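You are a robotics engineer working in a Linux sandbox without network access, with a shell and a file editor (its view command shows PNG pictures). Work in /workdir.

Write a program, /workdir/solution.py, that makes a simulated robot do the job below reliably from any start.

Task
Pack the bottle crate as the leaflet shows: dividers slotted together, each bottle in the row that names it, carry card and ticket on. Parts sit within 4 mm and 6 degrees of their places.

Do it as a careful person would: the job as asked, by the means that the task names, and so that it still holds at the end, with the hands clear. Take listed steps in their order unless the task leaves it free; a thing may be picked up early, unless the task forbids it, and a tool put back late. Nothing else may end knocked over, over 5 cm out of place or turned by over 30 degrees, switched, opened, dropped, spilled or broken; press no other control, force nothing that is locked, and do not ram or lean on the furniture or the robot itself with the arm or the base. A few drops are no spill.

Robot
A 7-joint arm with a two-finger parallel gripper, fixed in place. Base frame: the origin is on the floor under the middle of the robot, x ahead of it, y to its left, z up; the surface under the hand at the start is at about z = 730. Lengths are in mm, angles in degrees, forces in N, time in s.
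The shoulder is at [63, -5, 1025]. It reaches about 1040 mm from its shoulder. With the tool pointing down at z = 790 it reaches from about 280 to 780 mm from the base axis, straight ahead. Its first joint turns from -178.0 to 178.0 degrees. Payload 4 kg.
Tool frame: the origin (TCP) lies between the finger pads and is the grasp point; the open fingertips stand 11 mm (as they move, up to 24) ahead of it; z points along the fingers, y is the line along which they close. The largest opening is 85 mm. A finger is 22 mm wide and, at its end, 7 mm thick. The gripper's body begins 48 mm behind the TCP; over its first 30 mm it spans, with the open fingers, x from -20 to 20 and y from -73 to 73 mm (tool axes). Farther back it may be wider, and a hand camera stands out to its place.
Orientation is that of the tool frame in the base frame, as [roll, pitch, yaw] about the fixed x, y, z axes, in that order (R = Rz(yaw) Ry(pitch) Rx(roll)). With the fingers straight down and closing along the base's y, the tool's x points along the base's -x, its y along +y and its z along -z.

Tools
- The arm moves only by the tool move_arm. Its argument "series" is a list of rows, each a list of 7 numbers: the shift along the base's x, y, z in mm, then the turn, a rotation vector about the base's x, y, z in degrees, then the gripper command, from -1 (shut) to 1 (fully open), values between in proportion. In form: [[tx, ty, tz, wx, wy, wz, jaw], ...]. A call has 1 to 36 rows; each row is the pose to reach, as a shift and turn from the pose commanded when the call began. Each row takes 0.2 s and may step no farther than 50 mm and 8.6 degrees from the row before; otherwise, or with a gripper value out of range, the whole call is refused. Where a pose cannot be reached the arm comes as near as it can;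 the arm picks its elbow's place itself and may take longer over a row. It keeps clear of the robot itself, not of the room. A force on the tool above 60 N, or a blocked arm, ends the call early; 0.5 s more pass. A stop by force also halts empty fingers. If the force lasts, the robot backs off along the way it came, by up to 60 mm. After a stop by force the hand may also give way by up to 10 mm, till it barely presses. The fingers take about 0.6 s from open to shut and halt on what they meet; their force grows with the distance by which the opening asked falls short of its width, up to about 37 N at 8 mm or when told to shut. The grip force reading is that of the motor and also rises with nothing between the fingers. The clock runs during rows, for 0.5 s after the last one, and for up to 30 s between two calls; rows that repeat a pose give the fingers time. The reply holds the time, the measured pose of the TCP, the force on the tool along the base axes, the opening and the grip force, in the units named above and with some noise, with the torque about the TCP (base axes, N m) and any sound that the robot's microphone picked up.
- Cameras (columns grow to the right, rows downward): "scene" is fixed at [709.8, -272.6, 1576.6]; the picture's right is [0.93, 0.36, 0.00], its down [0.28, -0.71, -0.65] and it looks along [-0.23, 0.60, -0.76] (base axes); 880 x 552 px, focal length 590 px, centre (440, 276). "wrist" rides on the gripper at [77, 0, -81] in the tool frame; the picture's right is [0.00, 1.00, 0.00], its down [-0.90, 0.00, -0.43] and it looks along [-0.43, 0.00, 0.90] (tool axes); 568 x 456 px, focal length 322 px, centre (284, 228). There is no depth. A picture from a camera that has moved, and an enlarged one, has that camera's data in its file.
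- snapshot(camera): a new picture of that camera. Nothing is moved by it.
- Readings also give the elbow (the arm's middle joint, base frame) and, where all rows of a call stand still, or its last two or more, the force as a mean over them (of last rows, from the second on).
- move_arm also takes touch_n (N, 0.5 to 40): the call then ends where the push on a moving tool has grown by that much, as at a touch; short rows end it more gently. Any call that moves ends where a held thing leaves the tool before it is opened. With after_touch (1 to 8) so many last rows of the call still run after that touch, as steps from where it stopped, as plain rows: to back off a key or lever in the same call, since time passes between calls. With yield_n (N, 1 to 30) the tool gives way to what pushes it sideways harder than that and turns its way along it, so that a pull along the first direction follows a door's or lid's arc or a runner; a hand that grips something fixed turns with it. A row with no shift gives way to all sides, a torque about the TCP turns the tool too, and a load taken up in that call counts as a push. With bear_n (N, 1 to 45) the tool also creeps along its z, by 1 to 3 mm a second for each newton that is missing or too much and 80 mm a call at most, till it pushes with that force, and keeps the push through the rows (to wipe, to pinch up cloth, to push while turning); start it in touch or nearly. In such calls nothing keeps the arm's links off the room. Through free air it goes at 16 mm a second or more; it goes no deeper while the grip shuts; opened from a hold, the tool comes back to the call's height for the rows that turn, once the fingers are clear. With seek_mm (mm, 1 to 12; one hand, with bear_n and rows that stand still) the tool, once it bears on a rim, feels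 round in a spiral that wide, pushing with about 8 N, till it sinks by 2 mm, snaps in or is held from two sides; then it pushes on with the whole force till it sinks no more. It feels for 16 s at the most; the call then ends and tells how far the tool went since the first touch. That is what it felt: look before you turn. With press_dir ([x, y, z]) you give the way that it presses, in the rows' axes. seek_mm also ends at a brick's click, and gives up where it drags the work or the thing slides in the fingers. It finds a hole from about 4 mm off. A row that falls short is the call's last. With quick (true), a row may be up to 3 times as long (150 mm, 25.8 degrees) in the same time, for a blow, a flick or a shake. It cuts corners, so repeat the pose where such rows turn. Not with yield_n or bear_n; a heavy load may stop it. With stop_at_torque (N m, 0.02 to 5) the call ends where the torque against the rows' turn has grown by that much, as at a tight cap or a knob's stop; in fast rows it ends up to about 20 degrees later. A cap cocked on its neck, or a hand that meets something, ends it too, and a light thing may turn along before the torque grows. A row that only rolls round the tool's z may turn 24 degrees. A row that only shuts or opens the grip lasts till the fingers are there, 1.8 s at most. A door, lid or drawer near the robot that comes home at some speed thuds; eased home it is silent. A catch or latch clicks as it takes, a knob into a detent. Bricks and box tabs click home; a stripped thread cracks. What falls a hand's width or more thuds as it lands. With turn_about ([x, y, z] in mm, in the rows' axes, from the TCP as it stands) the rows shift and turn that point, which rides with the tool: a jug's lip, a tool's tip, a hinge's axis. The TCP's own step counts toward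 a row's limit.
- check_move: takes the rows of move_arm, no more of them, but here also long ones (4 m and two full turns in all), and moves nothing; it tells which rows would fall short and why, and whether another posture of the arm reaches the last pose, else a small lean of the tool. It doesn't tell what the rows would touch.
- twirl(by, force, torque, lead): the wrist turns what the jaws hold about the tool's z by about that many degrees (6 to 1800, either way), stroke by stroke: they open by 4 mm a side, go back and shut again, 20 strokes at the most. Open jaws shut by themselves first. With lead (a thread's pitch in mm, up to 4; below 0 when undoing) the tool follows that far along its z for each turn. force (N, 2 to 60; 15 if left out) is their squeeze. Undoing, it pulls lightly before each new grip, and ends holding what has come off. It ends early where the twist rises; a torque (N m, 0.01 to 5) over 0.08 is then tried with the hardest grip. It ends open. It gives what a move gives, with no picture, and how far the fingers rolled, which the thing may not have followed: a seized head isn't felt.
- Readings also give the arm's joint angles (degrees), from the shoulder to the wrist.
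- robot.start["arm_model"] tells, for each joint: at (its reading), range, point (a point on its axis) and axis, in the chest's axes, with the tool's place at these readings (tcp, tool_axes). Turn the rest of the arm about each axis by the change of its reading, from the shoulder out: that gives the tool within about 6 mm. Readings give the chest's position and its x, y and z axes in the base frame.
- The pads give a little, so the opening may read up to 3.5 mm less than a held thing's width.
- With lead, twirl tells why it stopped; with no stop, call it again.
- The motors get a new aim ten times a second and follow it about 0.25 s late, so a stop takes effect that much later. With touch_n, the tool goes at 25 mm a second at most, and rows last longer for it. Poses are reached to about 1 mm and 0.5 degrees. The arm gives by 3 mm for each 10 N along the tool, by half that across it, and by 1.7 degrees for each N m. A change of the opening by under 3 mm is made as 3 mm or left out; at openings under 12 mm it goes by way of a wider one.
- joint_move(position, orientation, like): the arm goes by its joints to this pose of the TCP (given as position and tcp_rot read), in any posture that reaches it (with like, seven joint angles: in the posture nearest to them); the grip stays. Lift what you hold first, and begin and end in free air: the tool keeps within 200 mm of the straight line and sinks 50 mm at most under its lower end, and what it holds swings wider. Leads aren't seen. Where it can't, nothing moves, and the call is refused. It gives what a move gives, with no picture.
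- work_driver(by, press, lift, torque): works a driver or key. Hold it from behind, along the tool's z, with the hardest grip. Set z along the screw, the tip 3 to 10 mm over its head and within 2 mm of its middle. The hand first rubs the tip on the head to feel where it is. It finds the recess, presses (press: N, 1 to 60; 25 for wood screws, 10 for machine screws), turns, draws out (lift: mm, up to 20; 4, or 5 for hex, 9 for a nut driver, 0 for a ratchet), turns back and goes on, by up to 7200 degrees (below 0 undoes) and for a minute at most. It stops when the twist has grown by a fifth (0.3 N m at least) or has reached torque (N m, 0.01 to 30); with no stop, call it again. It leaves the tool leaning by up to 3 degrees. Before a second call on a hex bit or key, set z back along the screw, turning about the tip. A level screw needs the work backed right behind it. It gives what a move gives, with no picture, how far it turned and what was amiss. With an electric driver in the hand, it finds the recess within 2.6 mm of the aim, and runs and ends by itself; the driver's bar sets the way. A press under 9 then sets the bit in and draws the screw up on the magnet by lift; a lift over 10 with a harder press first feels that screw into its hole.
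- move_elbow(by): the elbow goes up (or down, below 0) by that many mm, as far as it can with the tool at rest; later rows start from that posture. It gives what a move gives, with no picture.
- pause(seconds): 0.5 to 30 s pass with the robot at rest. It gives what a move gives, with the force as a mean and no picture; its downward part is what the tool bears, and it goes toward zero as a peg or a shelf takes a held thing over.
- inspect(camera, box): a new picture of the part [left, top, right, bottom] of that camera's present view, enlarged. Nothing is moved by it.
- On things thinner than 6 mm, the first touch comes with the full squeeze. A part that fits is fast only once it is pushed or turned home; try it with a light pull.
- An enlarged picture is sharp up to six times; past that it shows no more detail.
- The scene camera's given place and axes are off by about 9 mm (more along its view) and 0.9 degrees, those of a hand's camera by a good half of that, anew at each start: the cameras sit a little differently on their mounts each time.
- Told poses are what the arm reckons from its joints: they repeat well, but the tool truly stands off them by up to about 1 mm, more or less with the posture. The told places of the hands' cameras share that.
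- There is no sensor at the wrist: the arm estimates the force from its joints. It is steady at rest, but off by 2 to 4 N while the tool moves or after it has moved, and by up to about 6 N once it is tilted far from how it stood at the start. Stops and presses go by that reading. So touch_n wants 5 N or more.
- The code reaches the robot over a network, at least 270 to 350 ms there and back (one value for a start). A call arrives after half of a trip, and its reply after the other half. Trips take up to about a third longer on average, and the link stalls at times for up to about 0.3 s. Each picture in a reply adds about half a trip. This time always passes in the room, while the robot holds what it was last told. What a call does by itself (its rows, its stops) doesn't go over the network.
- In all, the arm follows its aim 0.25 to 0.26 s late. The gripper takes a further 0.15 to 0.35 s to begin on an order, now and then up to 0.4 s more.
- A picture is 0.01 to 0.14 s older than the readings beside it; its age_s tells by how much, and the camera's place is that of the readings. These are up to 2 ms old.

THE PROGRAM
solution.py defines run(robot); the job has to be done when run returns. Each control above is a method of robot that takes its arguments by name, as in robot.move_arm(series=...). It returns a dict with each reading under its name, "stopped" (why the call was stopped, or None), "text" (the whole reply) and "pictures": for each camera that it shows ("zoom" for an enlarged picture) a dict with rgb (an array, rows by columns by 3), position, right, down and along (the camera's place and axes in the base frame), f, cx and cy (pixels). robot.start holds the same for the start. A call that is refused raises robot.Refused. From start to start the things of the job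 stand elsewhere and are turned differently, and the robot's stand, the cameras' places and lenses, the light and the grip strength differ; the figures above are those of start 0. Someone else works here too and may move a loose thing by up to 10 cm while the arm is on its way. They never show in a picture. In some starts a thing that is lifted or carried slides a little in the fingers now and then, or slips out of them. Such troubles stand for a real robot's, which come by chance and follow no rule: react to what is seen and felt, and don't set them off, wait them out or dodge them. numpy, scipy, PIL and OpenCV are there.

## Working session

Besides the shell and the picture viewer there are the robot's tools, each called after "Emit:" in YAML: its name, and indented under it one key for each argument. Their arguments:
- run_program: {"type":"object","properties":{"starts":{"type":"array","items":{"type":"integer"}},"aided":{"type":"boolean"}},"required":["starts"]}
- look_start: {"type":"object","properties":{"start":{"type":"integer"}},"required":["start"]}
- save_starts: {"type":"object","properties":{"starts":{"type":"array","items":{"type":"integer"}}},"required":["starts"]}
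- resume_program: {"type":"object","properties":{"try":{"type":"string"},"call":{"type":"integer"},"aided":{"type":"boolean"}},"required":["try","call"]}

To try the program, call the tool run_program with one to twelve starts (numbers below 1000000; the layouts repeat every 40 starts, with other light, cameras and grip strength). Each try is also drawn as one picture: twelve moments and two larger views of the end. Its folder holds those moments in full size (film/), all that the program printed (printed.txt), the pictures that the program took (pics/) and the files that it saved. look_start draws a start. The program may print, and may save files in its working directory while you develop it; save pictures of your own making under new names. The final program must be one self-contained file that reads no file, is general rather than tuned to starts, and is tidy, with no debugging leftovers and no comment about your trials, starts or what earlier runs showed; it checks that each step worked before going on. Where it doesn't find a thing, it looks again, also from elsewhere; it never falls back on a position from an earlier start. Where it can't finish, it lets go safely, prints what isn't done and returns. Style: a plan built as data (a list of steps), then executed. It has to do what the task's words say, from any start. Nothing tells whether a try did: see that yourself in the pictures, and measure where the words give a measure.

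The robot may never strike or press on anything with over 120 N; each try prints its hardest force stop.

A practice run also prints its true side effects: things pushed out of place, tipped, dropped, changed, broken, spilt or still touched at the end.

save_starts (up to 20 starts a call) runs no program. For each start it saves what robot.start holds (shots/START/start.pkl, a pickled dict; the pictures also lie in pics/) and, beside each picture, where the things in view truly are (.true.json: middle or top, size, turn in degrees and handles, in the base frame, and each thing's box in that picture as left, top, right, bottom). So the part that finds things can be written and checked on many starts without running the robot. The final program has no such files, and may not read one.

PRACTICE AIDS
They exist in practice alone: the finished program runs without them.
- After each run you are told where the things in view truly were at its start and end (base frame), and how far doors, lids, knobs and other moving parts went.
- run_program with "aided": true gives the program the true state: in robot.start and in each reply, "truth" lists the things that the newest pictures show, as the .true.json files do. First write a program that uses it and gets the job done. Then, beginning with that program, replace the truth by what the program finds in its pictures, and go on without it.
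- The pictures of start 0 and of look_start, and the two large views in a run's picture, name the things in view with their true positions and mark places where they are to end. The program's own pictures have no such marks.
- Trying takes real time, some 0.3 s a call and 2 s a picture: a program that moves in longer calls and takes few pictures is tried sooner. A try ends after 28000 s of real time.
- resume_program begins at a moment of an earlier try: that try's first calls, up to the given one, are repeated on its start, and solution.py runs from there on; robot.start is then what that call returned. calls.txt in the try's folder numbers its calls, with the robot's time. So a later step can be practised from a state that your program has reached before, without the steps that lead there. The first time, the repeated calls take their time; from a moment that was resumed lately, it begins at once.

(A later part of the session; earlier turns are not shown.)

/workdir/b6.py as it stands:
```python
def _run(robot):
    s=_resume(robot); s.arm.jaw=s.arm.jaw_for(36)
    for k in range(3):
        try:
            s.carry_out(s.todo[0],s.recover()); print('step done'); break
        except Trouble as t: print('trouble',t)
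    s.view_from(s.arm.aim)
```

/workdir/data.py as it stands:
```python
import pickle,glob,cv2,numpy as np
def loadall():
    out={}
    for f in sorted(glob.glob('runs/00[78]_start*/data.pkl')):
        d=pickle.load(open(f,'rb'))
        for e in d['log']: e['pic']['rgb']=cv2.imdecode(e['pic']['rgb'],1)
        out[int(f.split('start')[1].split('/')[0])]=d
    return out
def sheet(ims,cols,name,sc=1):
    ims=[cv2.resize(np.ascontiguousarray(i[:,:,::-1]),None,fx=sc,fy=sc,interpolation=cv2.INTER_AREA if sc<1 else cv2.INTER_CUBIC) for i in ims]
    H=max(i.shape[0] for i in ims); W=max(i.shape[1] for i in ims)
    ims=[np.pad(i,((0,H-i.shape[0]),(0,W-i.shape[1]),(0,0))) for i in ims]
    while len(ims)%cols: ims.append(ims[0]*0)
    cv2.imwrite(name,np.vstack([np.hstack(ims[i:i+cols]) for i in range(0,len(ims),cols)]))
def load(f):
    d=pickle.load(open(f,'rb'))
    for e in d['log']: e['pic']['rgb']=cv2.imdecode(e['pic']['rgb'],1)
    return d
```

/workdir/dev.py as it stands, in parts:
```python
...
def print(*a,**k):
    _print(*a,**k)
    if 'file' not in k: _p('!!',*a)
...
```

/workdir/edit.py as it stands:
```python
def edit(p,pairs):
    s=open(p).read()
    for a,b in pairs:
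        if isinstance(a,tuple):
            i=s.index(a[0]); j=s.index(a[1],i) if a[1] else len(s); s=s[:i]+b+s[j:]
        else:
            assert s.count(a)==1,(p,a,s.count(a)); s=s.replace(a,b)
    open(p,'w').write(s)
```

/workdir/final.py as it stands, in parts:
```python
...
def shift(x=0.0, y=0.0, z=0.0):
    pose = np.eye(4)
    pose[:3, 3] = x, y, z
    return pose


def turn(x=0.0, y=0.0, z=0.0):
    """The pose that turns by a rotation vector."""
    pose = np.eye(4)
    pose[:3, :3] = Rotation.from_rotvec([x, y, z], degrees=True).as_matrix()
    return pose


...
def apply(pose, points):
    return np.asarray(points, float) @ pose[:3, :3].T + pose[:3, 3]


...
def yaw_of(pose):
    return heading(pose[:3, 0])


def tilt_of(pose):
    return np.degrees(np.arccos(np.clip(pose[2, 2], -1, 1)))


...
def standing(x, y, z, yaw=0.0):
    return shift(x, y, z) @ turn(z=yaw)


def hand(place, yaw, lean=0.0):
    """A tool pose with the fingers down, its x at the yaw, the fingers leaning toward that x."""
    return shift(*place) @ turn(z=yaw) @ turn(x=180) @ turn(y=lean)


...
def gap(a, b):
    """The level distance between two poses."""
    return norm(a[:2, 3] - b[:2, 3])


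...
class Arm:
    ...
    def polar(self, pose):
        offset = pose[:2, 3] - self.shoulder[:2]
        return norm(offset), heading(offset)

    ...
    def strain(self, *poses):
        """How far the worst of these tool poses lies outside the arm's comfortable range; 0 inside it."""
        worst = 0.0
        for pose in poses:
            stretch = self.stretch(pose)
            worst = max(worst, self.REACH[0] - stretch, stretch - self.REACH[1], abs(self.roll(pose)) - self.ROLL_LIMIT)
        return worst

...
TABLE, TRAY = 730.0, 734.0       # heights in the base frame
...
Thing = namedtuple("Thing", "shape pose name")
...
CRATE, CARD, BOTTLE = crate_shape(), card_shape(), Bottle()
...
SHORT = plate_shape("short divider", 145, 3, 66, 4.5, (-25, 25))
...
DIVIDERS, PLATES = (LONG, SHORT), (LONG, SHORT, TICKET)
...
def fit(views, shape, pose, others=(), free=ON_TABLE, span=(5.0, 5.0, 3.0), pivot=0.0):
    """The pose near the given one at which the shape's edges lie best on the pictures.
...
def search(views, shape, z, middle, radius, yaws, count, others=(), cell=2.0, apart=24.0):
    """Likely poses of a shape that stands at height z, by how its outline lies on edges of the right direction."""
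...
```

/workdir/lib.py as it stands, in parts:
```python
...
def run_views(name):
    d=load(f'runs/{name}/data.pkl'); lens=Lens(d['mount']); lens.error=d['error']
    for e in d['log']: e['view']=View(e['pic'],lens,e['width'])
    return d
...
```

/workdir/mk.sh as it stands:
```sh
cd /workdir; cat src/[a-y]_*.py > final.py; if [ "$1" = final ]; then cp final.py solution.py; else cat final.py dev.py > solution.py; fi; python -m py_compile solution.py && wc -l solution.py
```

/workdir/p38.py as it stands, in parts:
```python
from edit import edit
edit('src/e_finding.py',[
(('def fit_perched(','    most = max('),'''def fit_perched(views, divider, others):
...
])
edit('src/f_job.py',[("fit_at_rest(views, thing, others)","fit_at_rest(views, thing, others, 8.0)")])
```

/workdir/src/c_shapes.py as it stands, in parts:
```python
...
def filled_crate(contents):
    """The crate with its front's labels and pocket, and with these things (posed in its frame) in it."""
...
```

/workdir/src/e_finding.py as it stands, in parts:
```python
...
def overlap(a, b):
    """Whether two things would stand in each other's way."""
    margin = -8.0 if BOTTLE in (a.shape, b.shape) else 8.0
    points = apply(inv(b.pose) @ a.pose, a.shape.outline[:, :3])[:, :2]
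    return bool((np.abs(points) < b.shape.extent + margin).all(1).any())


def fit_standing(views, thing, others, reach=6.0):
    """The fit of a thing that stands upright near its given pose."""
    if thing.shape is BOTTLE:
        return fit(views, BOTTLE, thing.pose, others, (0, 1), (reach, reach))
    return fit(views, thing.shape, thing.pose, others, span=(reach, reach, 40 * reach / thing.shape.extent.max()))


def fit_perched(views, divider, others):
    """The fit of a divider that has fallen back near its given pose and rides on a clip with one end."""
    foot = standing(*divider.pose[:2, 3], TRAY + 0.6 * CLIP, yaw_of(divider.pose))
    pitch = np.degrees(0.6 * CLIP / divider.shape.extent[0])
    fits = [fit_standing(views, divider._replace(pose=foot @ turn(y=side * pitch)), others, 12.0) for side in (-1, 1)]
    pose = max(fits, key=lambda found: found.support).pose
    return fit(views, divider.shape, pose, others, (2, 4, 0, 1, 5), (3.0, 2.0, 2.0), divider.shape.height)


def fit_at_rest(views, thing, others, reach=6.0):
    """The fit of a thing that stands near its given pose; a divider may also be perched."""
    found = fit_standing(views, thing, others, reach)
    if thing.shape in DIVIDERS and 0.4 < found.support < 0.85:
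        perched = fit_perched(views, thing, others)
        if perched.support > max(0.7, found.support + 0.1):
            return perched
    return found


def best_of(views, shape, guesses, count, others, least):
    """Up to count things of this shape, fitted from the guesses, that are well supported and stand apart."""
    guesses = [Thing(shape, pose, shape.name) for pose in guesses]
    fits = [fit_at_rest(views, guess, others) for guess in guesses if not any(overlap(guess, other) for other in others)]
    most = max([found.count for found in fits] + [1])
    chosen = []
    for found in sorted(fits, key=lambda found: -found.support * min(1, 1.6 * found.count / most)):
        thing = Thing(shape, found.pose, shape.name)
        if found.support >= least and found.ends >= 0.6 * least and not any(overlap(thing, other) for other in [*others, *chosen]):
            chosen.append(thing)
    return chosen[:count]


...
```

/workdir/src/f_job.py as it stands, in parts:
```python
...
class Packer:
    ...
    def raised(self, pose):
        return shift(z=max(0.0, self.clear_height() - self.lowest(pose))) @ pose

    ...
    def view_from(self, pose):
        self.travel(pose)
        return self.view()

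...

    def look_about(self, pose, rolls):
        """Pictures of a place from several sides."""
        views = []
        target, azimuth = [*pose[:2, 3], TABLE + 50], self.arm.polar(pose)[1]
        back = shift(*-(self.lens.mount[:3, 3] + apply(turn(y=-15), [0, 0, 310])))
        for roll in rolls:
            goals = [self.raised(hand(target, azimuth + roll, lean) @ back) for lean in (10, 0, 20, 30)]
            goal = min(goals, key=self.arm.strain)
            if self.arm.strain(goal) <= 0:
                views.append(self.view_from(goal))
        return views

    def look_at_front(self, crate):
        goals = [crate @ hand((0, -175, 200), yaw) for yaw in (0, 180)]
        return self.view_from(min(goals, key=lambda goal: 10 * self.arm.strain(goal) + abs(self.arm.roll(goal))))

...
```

```bash
tail -n +9 /tmp/bash_jobs.1000/153d6e25fac3/stdout; cat /tmp/bash_jobs.1000/153d6e25fac3/stderr
```

```text
020_start41 5 [1.3, 1.3, 1.2, 1.2, 1.1] [0, 0, 0, 0, 0] [0.96, 0.94, 0.95, 0.92, 0.96] 27
020_start42 5 [0.5, 0.3, 0.1, 0.4, 0.7] [0, 0, 0, 0, 0] [0.86, 0.85, 0.88, 0.84, 0.69] 19
020_start43 5 [0.6, 1.1, 0.4, 0.6, 0.6] [0, 0, 0, 0, 0] [0.95, 0.92, 0.94, 0.93, 0.93] 22
020_start44 5 [0.7, 0.8, 0.2, 0.5, 0.3] [0, 0, 0, 0, 0] [0.92, 0.91, 0.93, 0.9, 0.93] 24
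020_start46 5 [0.9, 0.2, 1.0, 0.5, 0.6] [0, 0, 0, 0, 0] [0.88, 0.82, 0.92, 0.87, 0.87] 20
020_start47 5 [0.5, 0.8, 0.6, 0.2, 0.0] [0, 0, 0, 0, 0] [0.87, 0.82, 0.91, 0.82, 0.82] 18
020_start48 5 [1.1, 0.8, 1.1, 0.9, 1.2] [0, 0, 0, 0, 0] [0.9, 0.85, 0.93, 0.92, 0.89] 17
020_start49 5 [0.9, 0.6, 0.5, 0.6, 0.9] [0, 0, 0, 0, 0] [0.93, 0.92, 0.95, 0.92, 0.94] 21
020_start50 5 [1.3, 1.0, 0.8, 0.7, 1.6] [0, 0, 0, 0, 0] [0.83, 0.85, 0.93, 0.87, 0.85] 18
020_start53 5 [1.9, 2.0, 1.6, 1.6, 1.6] [0, 0, 0, 0, 0] [0.9, 0.89, 0.9, 0.89, 0.92] 22
020_start54 5 [0.7, 0.7, 0.8, 0.9, 0.8] [0, 0, 0, 0, 0] [0.9, 0.81, 0.89, 0.9, 0.89] 22
020_start57 5 [1.4, 1.3, 1.7, 1.7, 1.6] [0, 0, 0, 0, 0] [0.93, 0.9, 0.91, 0.93, 0.94] 27
025_start42 5 [0.4, 0.3, 0.2, 0.4, 0.7] [0, 0, 0, 0, 0] [0.86, 0.83, 0.88, 0.84, 0.7] 18
025_start45 5 [2.3, 1.5, 2.0, 1.9, 1.9] [0, 0, 0, 0, 0] [0.92, 0.93, 0.9, 0.92, 0.92] 22
025_start51 5 [1.0, 1.2, 1.0, 1.1, 1.0] [0, 0, 0, 0, 0] [0.86, 0.83, 0.9, 0.89, 0.83] 22
025_start52 5 [0.7, 0.3, 0.5, 0.5, 0.2] [0, 0, 0, 0, 0] [0.94, 0.93, 0.94, 0.94, 0.94] 25
025_start55 5 [1.3, 0.9, 0.5, 1.2, 0.6] [0, 0, 0, 0, 0] [0.88, 0.81, 0.91, 0.91, 0.86] 28
025_start56 5 [0.9, 0.8, 1.1, 0.9, 1.0] [0, 0, 0, 0, 0] [0.94, 0.92, 0.96, 0.94, 0.87] 22
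025_start58 5 [0.6, 0.5, 0.5, 0.4, 0.1] [0, 0, 0, 0, 0] [0.96, 0.91, 0.98, 0.94, 0.95] 21
025_start59 5 [1.9, 2.2, 1.9, 2.0, 1.6] [0, 0, 0, 0, 0] [0.87, 0.83, 0.89, 0.88, 0.85] 17
035_start120 5 [0.2, 0.2, 0.5, 0.5, 0.5] [0, 0, 0, 0, 0] [0.91, 0.91, 0.95, 0.94, 0.93] 21
035_start123 5 [0.8, 0.3, 1.0, 0.4, 0.5] [0, 0, 0, 0, 0] [0.91, 0.9, 0.96, 0.91, 0.95] 16
035_start125 5 [0.5, 0.2, 0.5, 0.6, 0.6] [0, 0, 0, 0, 0] [0.83, 0.85, 0.96, 0.9, 0.92] 12
035_start127 5 [0.5, 0.7, 0.4, 0.7, 0.9] [0, 0, 0, 0, 0] [0.95, 0.92, 0.91, 0.87, 0.88] 17
035_start129 5 [0.4, 0.3, 0.6, 0.1, 0.7] [0, 0, 0, 0, 0] [0.92, 0.89, 0.95, 0.95, 0.93] 15
035_start131 5 [0.5, 0.8, 0.6, 0.3, 0.5] [0, 0, 0, 0, 0] [0.8, 0.76, 0.86, 0.86, 0.85] 19
035_start133 5 [0.9, 1.1, 0.8, 0.7, 0.7] [0, 0, 0, 0, 0] [0.86, 0.79, 0.85, 0.84, 0.82] 15
035_start135 5 [0.6, 1.1, 0.4, 1.2, 0.9] [0, 0, 0, 0, 0] [0.84, 0.85, 0.87, 0.87, 0.84] 18
035_start137 5 [0.4, 0.2, 0.6, 0.9, 0.4] [0, 0, 0, 0, 0] [0.8, 0.75, 0.84, 0.81, 0.84] 20
035_start138 5 [0.7, 0.2, 0.7, 0.5, 0.7] [0, 0, 0, 0, 0] [0.9, 0.9, 0.94, 0.93, 0.92] 22
035_start139 5 [1.0, 1.6, 1.4, 0.6, 1.3] [0, 0, 0, 0, 0] [0.91, 0.84, 0.96, 0.93, 0.9] 24
035_start82 5 [1.0, 1.6, 1.5, 1.4, 1.0] [0, 0, 0, 0, 1] [0.86, 0.84, 0.92, 0.89, 0.9] 19
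```

```bash
cd /workdir && cat > p39.py <<'EOF'
from edit import edit
edit('src/e_finding.py',[
(('def fit_perched(','def best_of('),'''def fit_perched(views, divider, others):
    """The fit of a divider that has fallen back near its upright pose and rides on a clip with one end."""
    rise = 0.6 * CLIP
    poses = [divider.pose @ shift(z=rise) @ turn(y=side * np.degrees(rise / divider.shape.extent[0])) for side in (-1, 1)]
    fits = [fit_standing(views, divider._replace(pose=pose), others, 12.0) for pose in poses]
    pose = max(fits, key=lambda found: found.support).pose
    return fit(views, divider.shape, pose, others, (2, 4, 0, 1, 5), (3.0, 2.0, 2.0), divider.shape.height)


def fit_at_rest(views, thing, others, reach=6.0):
    """The fit of a loose thing near its given pose. A divider may stand in its clips or be perched on them."""
    if thing.shape not in DIVIDERS:
        return fit_standing(views, thing, others, reach)
    divider = thing._replace(pose=standing(*thing.pose[:2, 3], TRAY, yaw_of(thing.pose)))
    found = fit_standing(views, divider, others, reach)
    if found.support < 0.85 and (found.support > 0.4 or tilt_of(thing.pose) > 3):
        perched = fit_perched(views, divider, others)
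        if perched.support > max(0.7, found.support + 0.1):
            return perched
    return found


'''),
])
EOF
python p39.py; python res.py b6.py 035_start125:4; sed -n 140,147p runs/035_start125/calls.txt | cut -c1-150
```

```text
1701 solution.py
[125]
140 333.7 s move_arm
141 340.4 s move_arm
142 342.8 s move_arm
143 344.6 s move_arm
144 344.9 s snapshot
145 348.4 s move_arm
146 350.6 s move_arm
147 350.9 s snapshot
```

Emit:
resume_program:
  try: "035_start125"
  call: 144
  aided: true

```text
start 125: the program ran to its end; ended at 604 s after 104 calls; force stops 0; side effects: none; picture: runs/036_start125/film.png
truly, at the start (base frame, mm): bottle crate middle [262.0, 433.0, 780.0], turned -50.0 degrees; short divider middle [-112.0, 571.0, 767.0], turned -43.0 degrees; short divider middle [-89.0, 596.0, 767.0], turned -43.0 degrees; short divider middle [-66.0, 621.0, 767.0], turned -43.0 degrees; long divider middle [-10.0, 615.0, 767.0], turned -43.0 degrees; long divider middle [13.0, 640.0, 767.0], turned -43.0 degrees; carry card middle [85.0, 717.0, 765.0], turned -43.0 degrees; round ticket middle [13.0, 500.0, 756.0], turned -43.0 degrees; small olive oil bottle middle [495.0, 262.0, 792.0], turned -146.0 degrees; small olive oil bottle middle [442.0, 89.0, 792.0], turned 29.0 degrees; small olive oil bottle middle [491.0, 378.0, 792.0], turned -72.0 degrees; small vinegar bottle middle [438.0, 205.0, 792.0], turned 103.0 degrees; small vinegar bottle middle [322.0, 209.0, 792.0], turned -45.0 degrees; small vinegar bottle middle [612.0, 258.0, 792.0], turned 2.0 degrees; small date syrup bottle middle [498.0, 145.0, 792.0], turned 140.0 degrees; small date syrup bottle middle [555.0, 202.0, 792.0], turned -109.0 degrees
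truly, at the end (base frame, mm): bottle crate middle [262.0, 433.0, 780.0], turned -50.0 degrees; short divider middle [265.0, 436.0, 769.0], turned -141.0 degrees; short divider middle [296.0, 397.0, 769.0], turned -140.0 degrees; short divider middle [233.0, 475.0, 769.0], turned 40.0 degrees; long divider middle [284.0, 451.0, 769.0], turned -50.0 degrees; long divider middle [245.0, 420.0, 769.0], turned -50.0 degrees; carry card middle [86.0, 718.0, 765.0], turned -43.0 degrees; round ticket middle [14.0, 501.0, 756.0], turned -43.0 degrees; small olive oil bottle middle [495.0, 262.0, 792.0], turned -146.0 degrees; small olive oil bottle middle [442.0, 89.0, 792.0], turned 29.0 degrees; small olive oil bottle middle [491.0, 378.0, 792.0], turned -72.0 degrees; small vinegar bottle middle [438.0, 205.0, 792.0], turned 103.0 degrees; small vinegar bottle middle [322.0, 209.0, 792.0], turned -45.0 degrees; small vinegar bottle middle [612.0, 258.0, 792.0], turned 2.0 degrees; small date syrup bottle middle [498.0, 145.0, 792.0], turned 140.0 degrees; small date syrup bottle middle [555.0, 202.0, 792.0], turned -109.0 degrees
trouble it is not where it was seen
trouble it is not where it was seen
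step done
```

```bash
cd /workdir && cut -c1-200 runs/036_start125/log.txt | grep -v tints; grep -o "short([-0-9,]*)\(\[[^]]*\]\)\?" runs/036_start125/log.txt
```

```text
[18 369s]    check_crate crate sup 0.00 e 0.00 n 0 d [0. 0. 0.] [0. 0. 0.] truth[0.6 1.2 0. ] yaw 0.5 tilt 0
[25 388s]    shown_in_place short divider sup 0.26 e 0.15 n 272 d [-0.   1.8  0. ] [ 0.   0.  -2.1] 
[27 407s] stock crate(265,435) olive(491,378) vineg(438,205) rose (381,148) vineg(611,258) olive(441,88) vineg(321,208) rose (377,265) date (498,144) olive(495,261) rose (434,322) date (554,201) date 
[27 407s] short divider lean 0 strain 0 joints [ 40.  57. -67.  54.  60.  75. -27.]
[31 423s]    take short divider sup 0.55 e 0.37 n 187 d [1.1 1.7 0. ] [0.  0.  0.3] 
[31 423s]    take short divider sup 0.59 e 0.49 n 202 d [-2.1  1.7  0. ] [ 0.  -0.   0.2] 
[31 423s]    take short divider sup 0.56 e 0.47 n 164 d [-7.   1.6 -0. ] [-0.   0.   0.3] 
[31 423s]    take short divider sup 0.61 e 0.48 n 204 d [-0.8  0.  -4.9] [-0.   1.8  0. ] 
[31 423s] !! trouble it is not where it was seen
[47 445s]    check_crate crate sup 0.00 e 0.00 n 0 d [0. 0. 0.] [ 0.  0. -0.] truth[0.6 1.2 0. ] yaw 0.5 tilt 0
[54 464s]    shown_in_place short divider sup 0.26 e 0.14 n 270 d [-0. -1.  0.] [0.  0.  1.1] 
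[56 482s] stock crate(265,435) olive(491,378) olive(441,88) rose (381,148) vineg(438,205) date (498,145) vineg(321,209) rose (378,265) rose (434,321) vineg(611,258) date (550,318) date (555,201) olive
[56 482s] short divider lean 15 strain 0 joints [ 39.  59. -74.  56.  65.  78. -30.]
[60 498s]    take short divider sup 0.61 e 0.39 n 146 d [-8.   2.1  0. ] [ 0.   0.  -0.1] 
[60 498s]    take short divider sup 0.56 e 0.35 n 165 d [-10.8   2.    0. ] [ 0.  -0.  -0.1] 
[60 498s]    take short divider sup 0.49 e 0.26 n 167 d [6.4 2.  0. ] [-0.   0.   0.2] 
[60 498s]    take short divider sup 0.66 e 0.56 n 185 d [-0.1  0.1 -6.9] [-0.  -2.3  0. ] 
[60 498s] !! trouble it is not where it was seen
[76 520s]    check_crate crate sup 0.00 e 0.00 n 0 d [-0.  0.  0.] [0. 0. 0.] truth[0.7 1.3 0. ] yaw 0.5 tilt 0
[83 540s]    shown_in_place short divider sup 0.25 e 0.10 n 270 d [-0.   1.8  0. ] [ 0.   0.  -3.4] 
[85 558s] stock crate(264,435) olive(491,378) date (498,144) rose (381,148) olive(441,88) vineg(439,205) rose (378,265) vineg(321,208) rose (434,321) vineg(611,258) date (550,318) date (555,201) olive
[85 558s] short divider lean 0 strain 0 joints [ 39.  60. -74.  54.  66.  78. -29.]
[89 574s]    take short divider sup 0.56 e 0.51 n 167 d [ 7.3 -2.4  0. ] [0. 0. 0.] truth[-14.9   0.9   0. ] yaw 0.3 tilt 8
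[89 574s]    take short divider sup 0.87 e 0.74 n 184 d [-2.7 -2.2  0. ] [-0.  -0.   0.1] truth[-6.1  0.6 -8.5] yaw 0.3 tilt 8
[89 574s]    take short divider sup 0.60 e 0.39 n 168 d [-5.3 -2.3 -0. ] [-0.   0.  -0.1] truth[ -0.9   0.7 -10.5] yaw 0.4 tilt 8
[89 574s]    take short divider sup 0.90 e 0.79 n 184 d [-0.4 -0.1 -0.5] [-0.   0.3 -0.1] truth[-5.7  0.7 -8. ] yaw 0.3 tilt 8
[89 574s]    rival 0.72
[91 577s]    take short divider sup 0.95 e 0.92 n 77 d [ 0.1  0.2 -0. ] [-0. -0. -0.] truth[-5.7  0.5 -8. ] yaw 0.3 tilt 8
[92 579s]    feel short -0.3 [-0.6 -0.7  0. ] 20.0
[95 586s]    picked [ 74.  62. -82.  63.  62.  88.   1.] 2.8
[97 590s]    check_crate crate sup 0.84 e 0.84 n 554 d [0.  0.2 0. ] [0. 0. 0.] truth[-0.1  1.1  0. ] yaw 0.5 tilt 0
[99 598s]    feel short 0.8 [-0.1  0.2  2.8] 2.8
[101 602s]    let go [ 20.  50. -71.  95.  50.  73. -63.]
[102 602s]    check_crate crate sup 0.84 e 0.78 n 506 d [-0.2  0.   0. ] [0. 0. 0.] truth[0.1 1.  0. ] yaw 0.5 tilt 0
[102 602s]    shown_in_place short divider sup 0.95 e 0.92 n 86 d [-0.   0.2  0. ] [0.  0.  0.1] truth[0.  0.3 0. ] yaw 0.4 tilt 0
[102 602s] !! step done
[104 604s] end cpu 80 lowest elbow 1158.1
short(-115,551)
short(-120,555)
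short(-94,598)[z738 tilt 8]
```

```bash
cd /workdir && cat > t43.py <<'EOF'
from lib import *
d=run_views('036_start125'); L=d['log']
def V(a,b): return [e['view'] for e in L if a<=e['call']<=b and 'find_placed' not in e['tag']]
crate=Thing(filled_crate([]),d['crate'],'crate')
card=Thing(CARD,standing(86,718,734,-43+90),'card')
def show(p): return np.round(apply(p,[0,0,33])),round(yaw_of(p)),round(tilt_of(p),1)
for a,b in ((3,27),(32,56),(61,85)):
    vs=V(a,b); print(len(vs),[e['call'] for e in L if a<=e['call']<=b and 'find_placed' not in e['tag']])
    G=search(vs,SHORT,TRAY,card.pose[:3,3],400,np.arange(0,180,1.5),60,[crate,card])
    for i,g in enumerate(G):
        th=Thing(SHORT,g,'')
        if overlap(th,crate) or overlap(th,card): continue
        s=fit_standing(vs,th,[crate,card])
        if s.support>0.55 or gap(g,shift(-87,594))<30:
            f=fit_perched(vs,th,[crate,card]); print(' ',i,show(g)[0][:2],round(s.support,2),round(s.ends,2),s.count,'|',round(f.support,2),round(f.ends,2),f.count,*show(f.pose))
    f=fit(vs,SHORT,standing(-87,594,743.5,-42)@turn(y=-8),[crate,card],span=(3,3,2)); g=fit(vs,SHORT,standing(-87,594,743.5,-42)@turn(y=8),[crate,card],span=(3,3,2)); print('  true',f[1:],g[1:])
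EOF
python t43.py
```

```text
8 [5, 7, 9, 11, 13, 15, 17, 27]
  13 [-100.  540.] 0.79 0.59 80 | 0.77 0.42 96 [-96. 533. 778.] 138 8.3
  16 [-76. 518.] 0.62 0.35 111 | 0.64 0.4 103 [-81. 520. 779.] 136 9.2
  22 [-88. 598.] 0.76 0.25 89 | 0.88 0.79 84 [-90. 594. 773.] 138 8.9
  48 [422. 688.] 0.55 0.35 254 | 0.54 0.38 229 [417. 683. 778.] 135 8.7
  true (0.7931034482758621, np.float64(0.5454545454545454), 116) (0.6547619047619048, np.float64(0.21428571428571427), 84)
8 [34, 36, 38, 40, 42, 44, 46, 56]
  6 [-54. 498.] 0.56 0.35 126 | 0.61 0.36 127 [-53. 493. 777.] 138 7.9
  12 [-112.  552.] 0.78 0.53 82 | 0.75 0.55 115 [-111.  548.  777.] 138 10.3
  20 [-90. 598.] 0.8 0.33 90 | 0.89 0.75 84 [-90. 594. 771.] 138 8.6
  true (0.7327586206896551, np.float64(0.36363636363636365), 116) (0.6666666666666666, np.float64(0.17857142857142858), 84)
8 [63, 65, 67, 69, 71, 73, 75, 85]
  10 [-112.  524.] 0.56 0.34 100 | 0.54 0.3 115 [-119.  532.  776.] 136 7.3
  14 [-112.  552.] 0.76 0.5 88 | 0.74 0.48 114 [-114.  551.  778.] 137 6.1
  15 [-88. 530.] 0.66 0.36 102 | 0.69 0.47 96 [-91. 529. 775.] 136 6.6
  24 [-90. 596.] 0.84 0.58 88 | 0.95 0.93 84 [-90. 595. 771.] 138 8.5
  true (0.7758620689655172, np.float64(0.4772727272727273), 116) (0.7023809523809523, np.float64(0.25), 84)
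```

```bash
cd /workdir && cat > p40.py <<'EOF'
from edit import edit
edit('src/e_finding.py',[
('''def fit_standing(views''','''def merit_of(found):
    return (2 * found.support + found.ends) / 3


def fit_standing(views'''),
("pose = max(fits, key=lambda found: found.support).pose","pose = max(fits, key=merit_of).pose"),
("if perched.support > max(0.7, found.support + 0.1):","if merit_of(perched) > max(0.7, merit_of(found) + 0.1):"),
(("    most = max([found.count","    return chosen[:count]"),'''    fits = [found for found in fits if found.support >= least and found.ends >= 0.6 * least]
    most = max([found.count for found in fits] + [1])
    chosen = []
    for found in sorted(fits, key=lambda found: -merit_of(found) * min(1, 1.6 * found.count / most)):
        thing = Thing(shape, found.pose, shape.name)
        if not any(overlap(thing, other) for other in [*others, *chosen]):
            chosen.append(thing)
'''),
])
edit('src/f_job.py',[
(("    def look_about(","    def look_at_front("),'''    def look_about(self, pose, rolls):
        """Pictures of a place from several sides; from nearer the shoulder where the arm can't get over it."""
        views = []
        target, azimuth = [*pose[:2, 3], TABLE + 50], self.arm.polar(pose)[1]
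        back = shift(*-(self.lens.mount[:3, 3] + apply(turn(y=-15), [0, 0, 310])))
        for roll in rolls:
            goals = [self.raised(hand(target - apply(turn(z=azimuth), [short, 0, 0]), azimuth + roll, lean) @ back)
                     for short in (0, 50, 100) for lean in (10, 0, 20, 30)]
            goal = min(goals, key=self.arm.strain)
            if self.arm.strain(goal) <= 0:
                views.append(self.view_from(goal))
        return views

'''),
])
EOF
python p40.py; python res.py b6.py 035_start125:4
```

```text
1707 solution.py
[125]
```

Emit:
resume_program:
  try: "035_start125"
  call: 144
  aided: true

```text
start 125: the program ran to its end; ended at 455 s after 46 calls; force stops 0; side effects: none; picture: runs/037_start125/film.png
truly, at the start (base frame, mm): bottle crate middle [262.0, 433.0, 780.0], turned -50.0 degrees; short divider middle [-112.0, 571.0, 767.0], turned -43.0 degrees; short divider middle [-89.0, 596.0, 767.0], turned -43.0 degrees; short divider middle [-66.0, 621.0, 767.0], turned -43.0 degrees; long divider middle [-10.0, 615.0, 767.0], turned -43.0 degrees; long divider middle [13.0, 640.0, 767.0], turned -43.0 degrees; carry card middle [85.0, 717.0, 765.0], turned -43.0 degrees; round ticket middle [13.0, 500.0, 756.0], turned -43.0 degrees; small olive oil bottle middle [495.0, 262.0, 792.0], turned -146.0 degrees; small olive oil bottle middle [442.0, 89.0, 792.0], turned 29.0 degrees; small olive oil bottle middle [491.0, 378.0, 792.0], turned -72.0 degrees; small vinegar bottle middle [438.0, 205.0, 792.0], turned 103.0 degrees; small vinegar bottle middle [322.0, 209.0, 792.0], turned -45.0 degrees; small vinegar bottle middle [612.0, 258.0, 792.0], turned 2.0 degrees; small date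 syrup bottle middle [498.0, 145.0, 792.0], turned 140.0 degrees; small date syrup bottle middle [555.0, 202.0, 792.0], turned -109.0 degrees
truly, at the end (base frame, mm): bottle crate middle [261.0, 432.0, 780.0], turned -51.0 degrees; short divider middle [264.0, 435.0, 769.0], turned -141.0 degrees; short divider middle [296.0, 396.0, 769.0], turned -140.0 degrees; short divider middle [233.0, 474.0, 769.0], turned 39.0 degrees; long divider middle [284.0, 451.0, 769.0], turned -51.0 degrees; long divider middle [245.0, 419.0, 769.0], turned -51.0 degrees; carry card middle [85.0, 717.0, 765.0], turned -43.0 degrees; round ticket middle [13.0, 500.0, 756.0], turned -43.0 degrees; small olive oil bottle middle [495.0, 262.0, 792.0], turned -146.0 degrees; small olive oil bottle middle [442.0, 89.0, 792.0], turned 29.0 degrees; small vinegar bottle middle [438.0, 205.0, 792.0], turned 103.0 degrees; small vinegar bottle middle [322.0, 209.0, 792.0], turned -45.0 degrees; small vinegar bottle middle [612.0, 258.0, 792.0], turned 2.0 degrees; small date syrup bottle middle [498.0, 145.0, 792.0], turned 140.0 degrees; small date syrup bottle middle [555.0, 202.0, 792.0], turned -109.0 degrees; small rose water bottle middle [378.0, 265.0, 792.0], turned 66.0 degrees
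step done
```

```bash
cd /workdir && cut -c1-200 runs/037_start125/log.txt | grep -v tints; grep -o "short([-0-9,]*)\(\[[^]]*\]\)\?" runs/037_start125/log.txt
```

```text
[18 369s]    check_crate crate sup 0.00 e 0.00 n 0 d [0. 0. 0.] [ 0.  0. -0.] truth[0.5 1.2 0. ] yaw 0.5 tilt 0
[25 388s]    shown_in_place short divider sup 0.24 e 0.13 n 272 d [0.  2.3 0. ] [ 0.   0.  -2.6] 
[27 407s] stock crate(265,435) olive(491,378) olive(441,88) vineg(611,258) rose (381,148) vineg(438,205) vineg(321,209) rose (378,265) olive(495,261) date (498,145) date (554,201) rose (434,321) date 
[27 407s] short divider lean 0 strain 0 joints [ 42.  58. -66.  63.  67.  61. -34.]
[31 424s]    take short divider sup 0.56 e 0.50 n 166 d [ 6.9 -2.4  0. ] [ 0.   0.  -0.1] truth[-14.8   0.7   0. ] yaw 0.3 tilt 8
[31 424s]    take short divider sup 0.91 e 0.78 n 184 d [-3.2 -2.3  0. ] [-0.  -0.  -0.1] truth[-5.9  0.6 -8.5] yaw 0.4 tilt 8
[31 424s]    take short divider sup 0.56 e 0.20 n 168 d [-5.7 -2.2 -0. ] [-0.   0.  -0.3] truth[ -0.9   0.5 -10.6] yaw 0.6 tilt 8
[31 424s]    take short divider sup 0.91 e 0.79 n 184 d [0.2 0.1 0.3] [ 0.  -0.1  0. ] truth[-6.1  0.5 -8.8] yaw 0.3 tilt 8
[31 424s]    rival 0.76
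[33 426s]    take short divider sup 0.99 e 0.96 n 77 d [ 0.2  0.1 -0. ] [ 0.   0.  -0.1] truth[-6.3  0.4 -8.8] yaw 0.4 tilt 8
[34 429s]    feel short 0.3 [-0.4 -0.8  0.3] 20.0
[37 436s]    picked [ 74.  60. -76.  64.  56.  85.   3.] 2.8
[39 440s]    check_crate crate sup 0.84 e 0.84 n 555 d [ 0.1 -0.   0. ] [0. 0. 0.] truth[-0.2  1.2  0. ] yaw 0.5 tilt 0
[41 448s]    feel short 2.2 [ 0.3 -0.6  5.2] 2.8
[43 452s]    let go [ 22.  46. -64.  95.  44.  68. -58.]
[44 452s]    check_crate crate sup 0.88 e 0.83 n 511 d [ 0.2 -0.4  0. ] [ 0.   0.  -0.1] truth[-0.1  0.2  0. ] yaw -0.4 tilt 0
[44 452s]    shown_in_place short divider sup 0.81 e 0.81 n 91 d [ 0.  -0.3  0. ] [0.  0.  0.5] truth[0.  0.4 0. ] yaw 0.1 tilt 0
[44 452s] !! step done
[46 454s] end cpu 28 lowest elbow 1177.9
short(-94,598)[z737 tilt 9]
```

```bash
cd /workdir && sh mk.sh
```

```text
1707 solution.py
```

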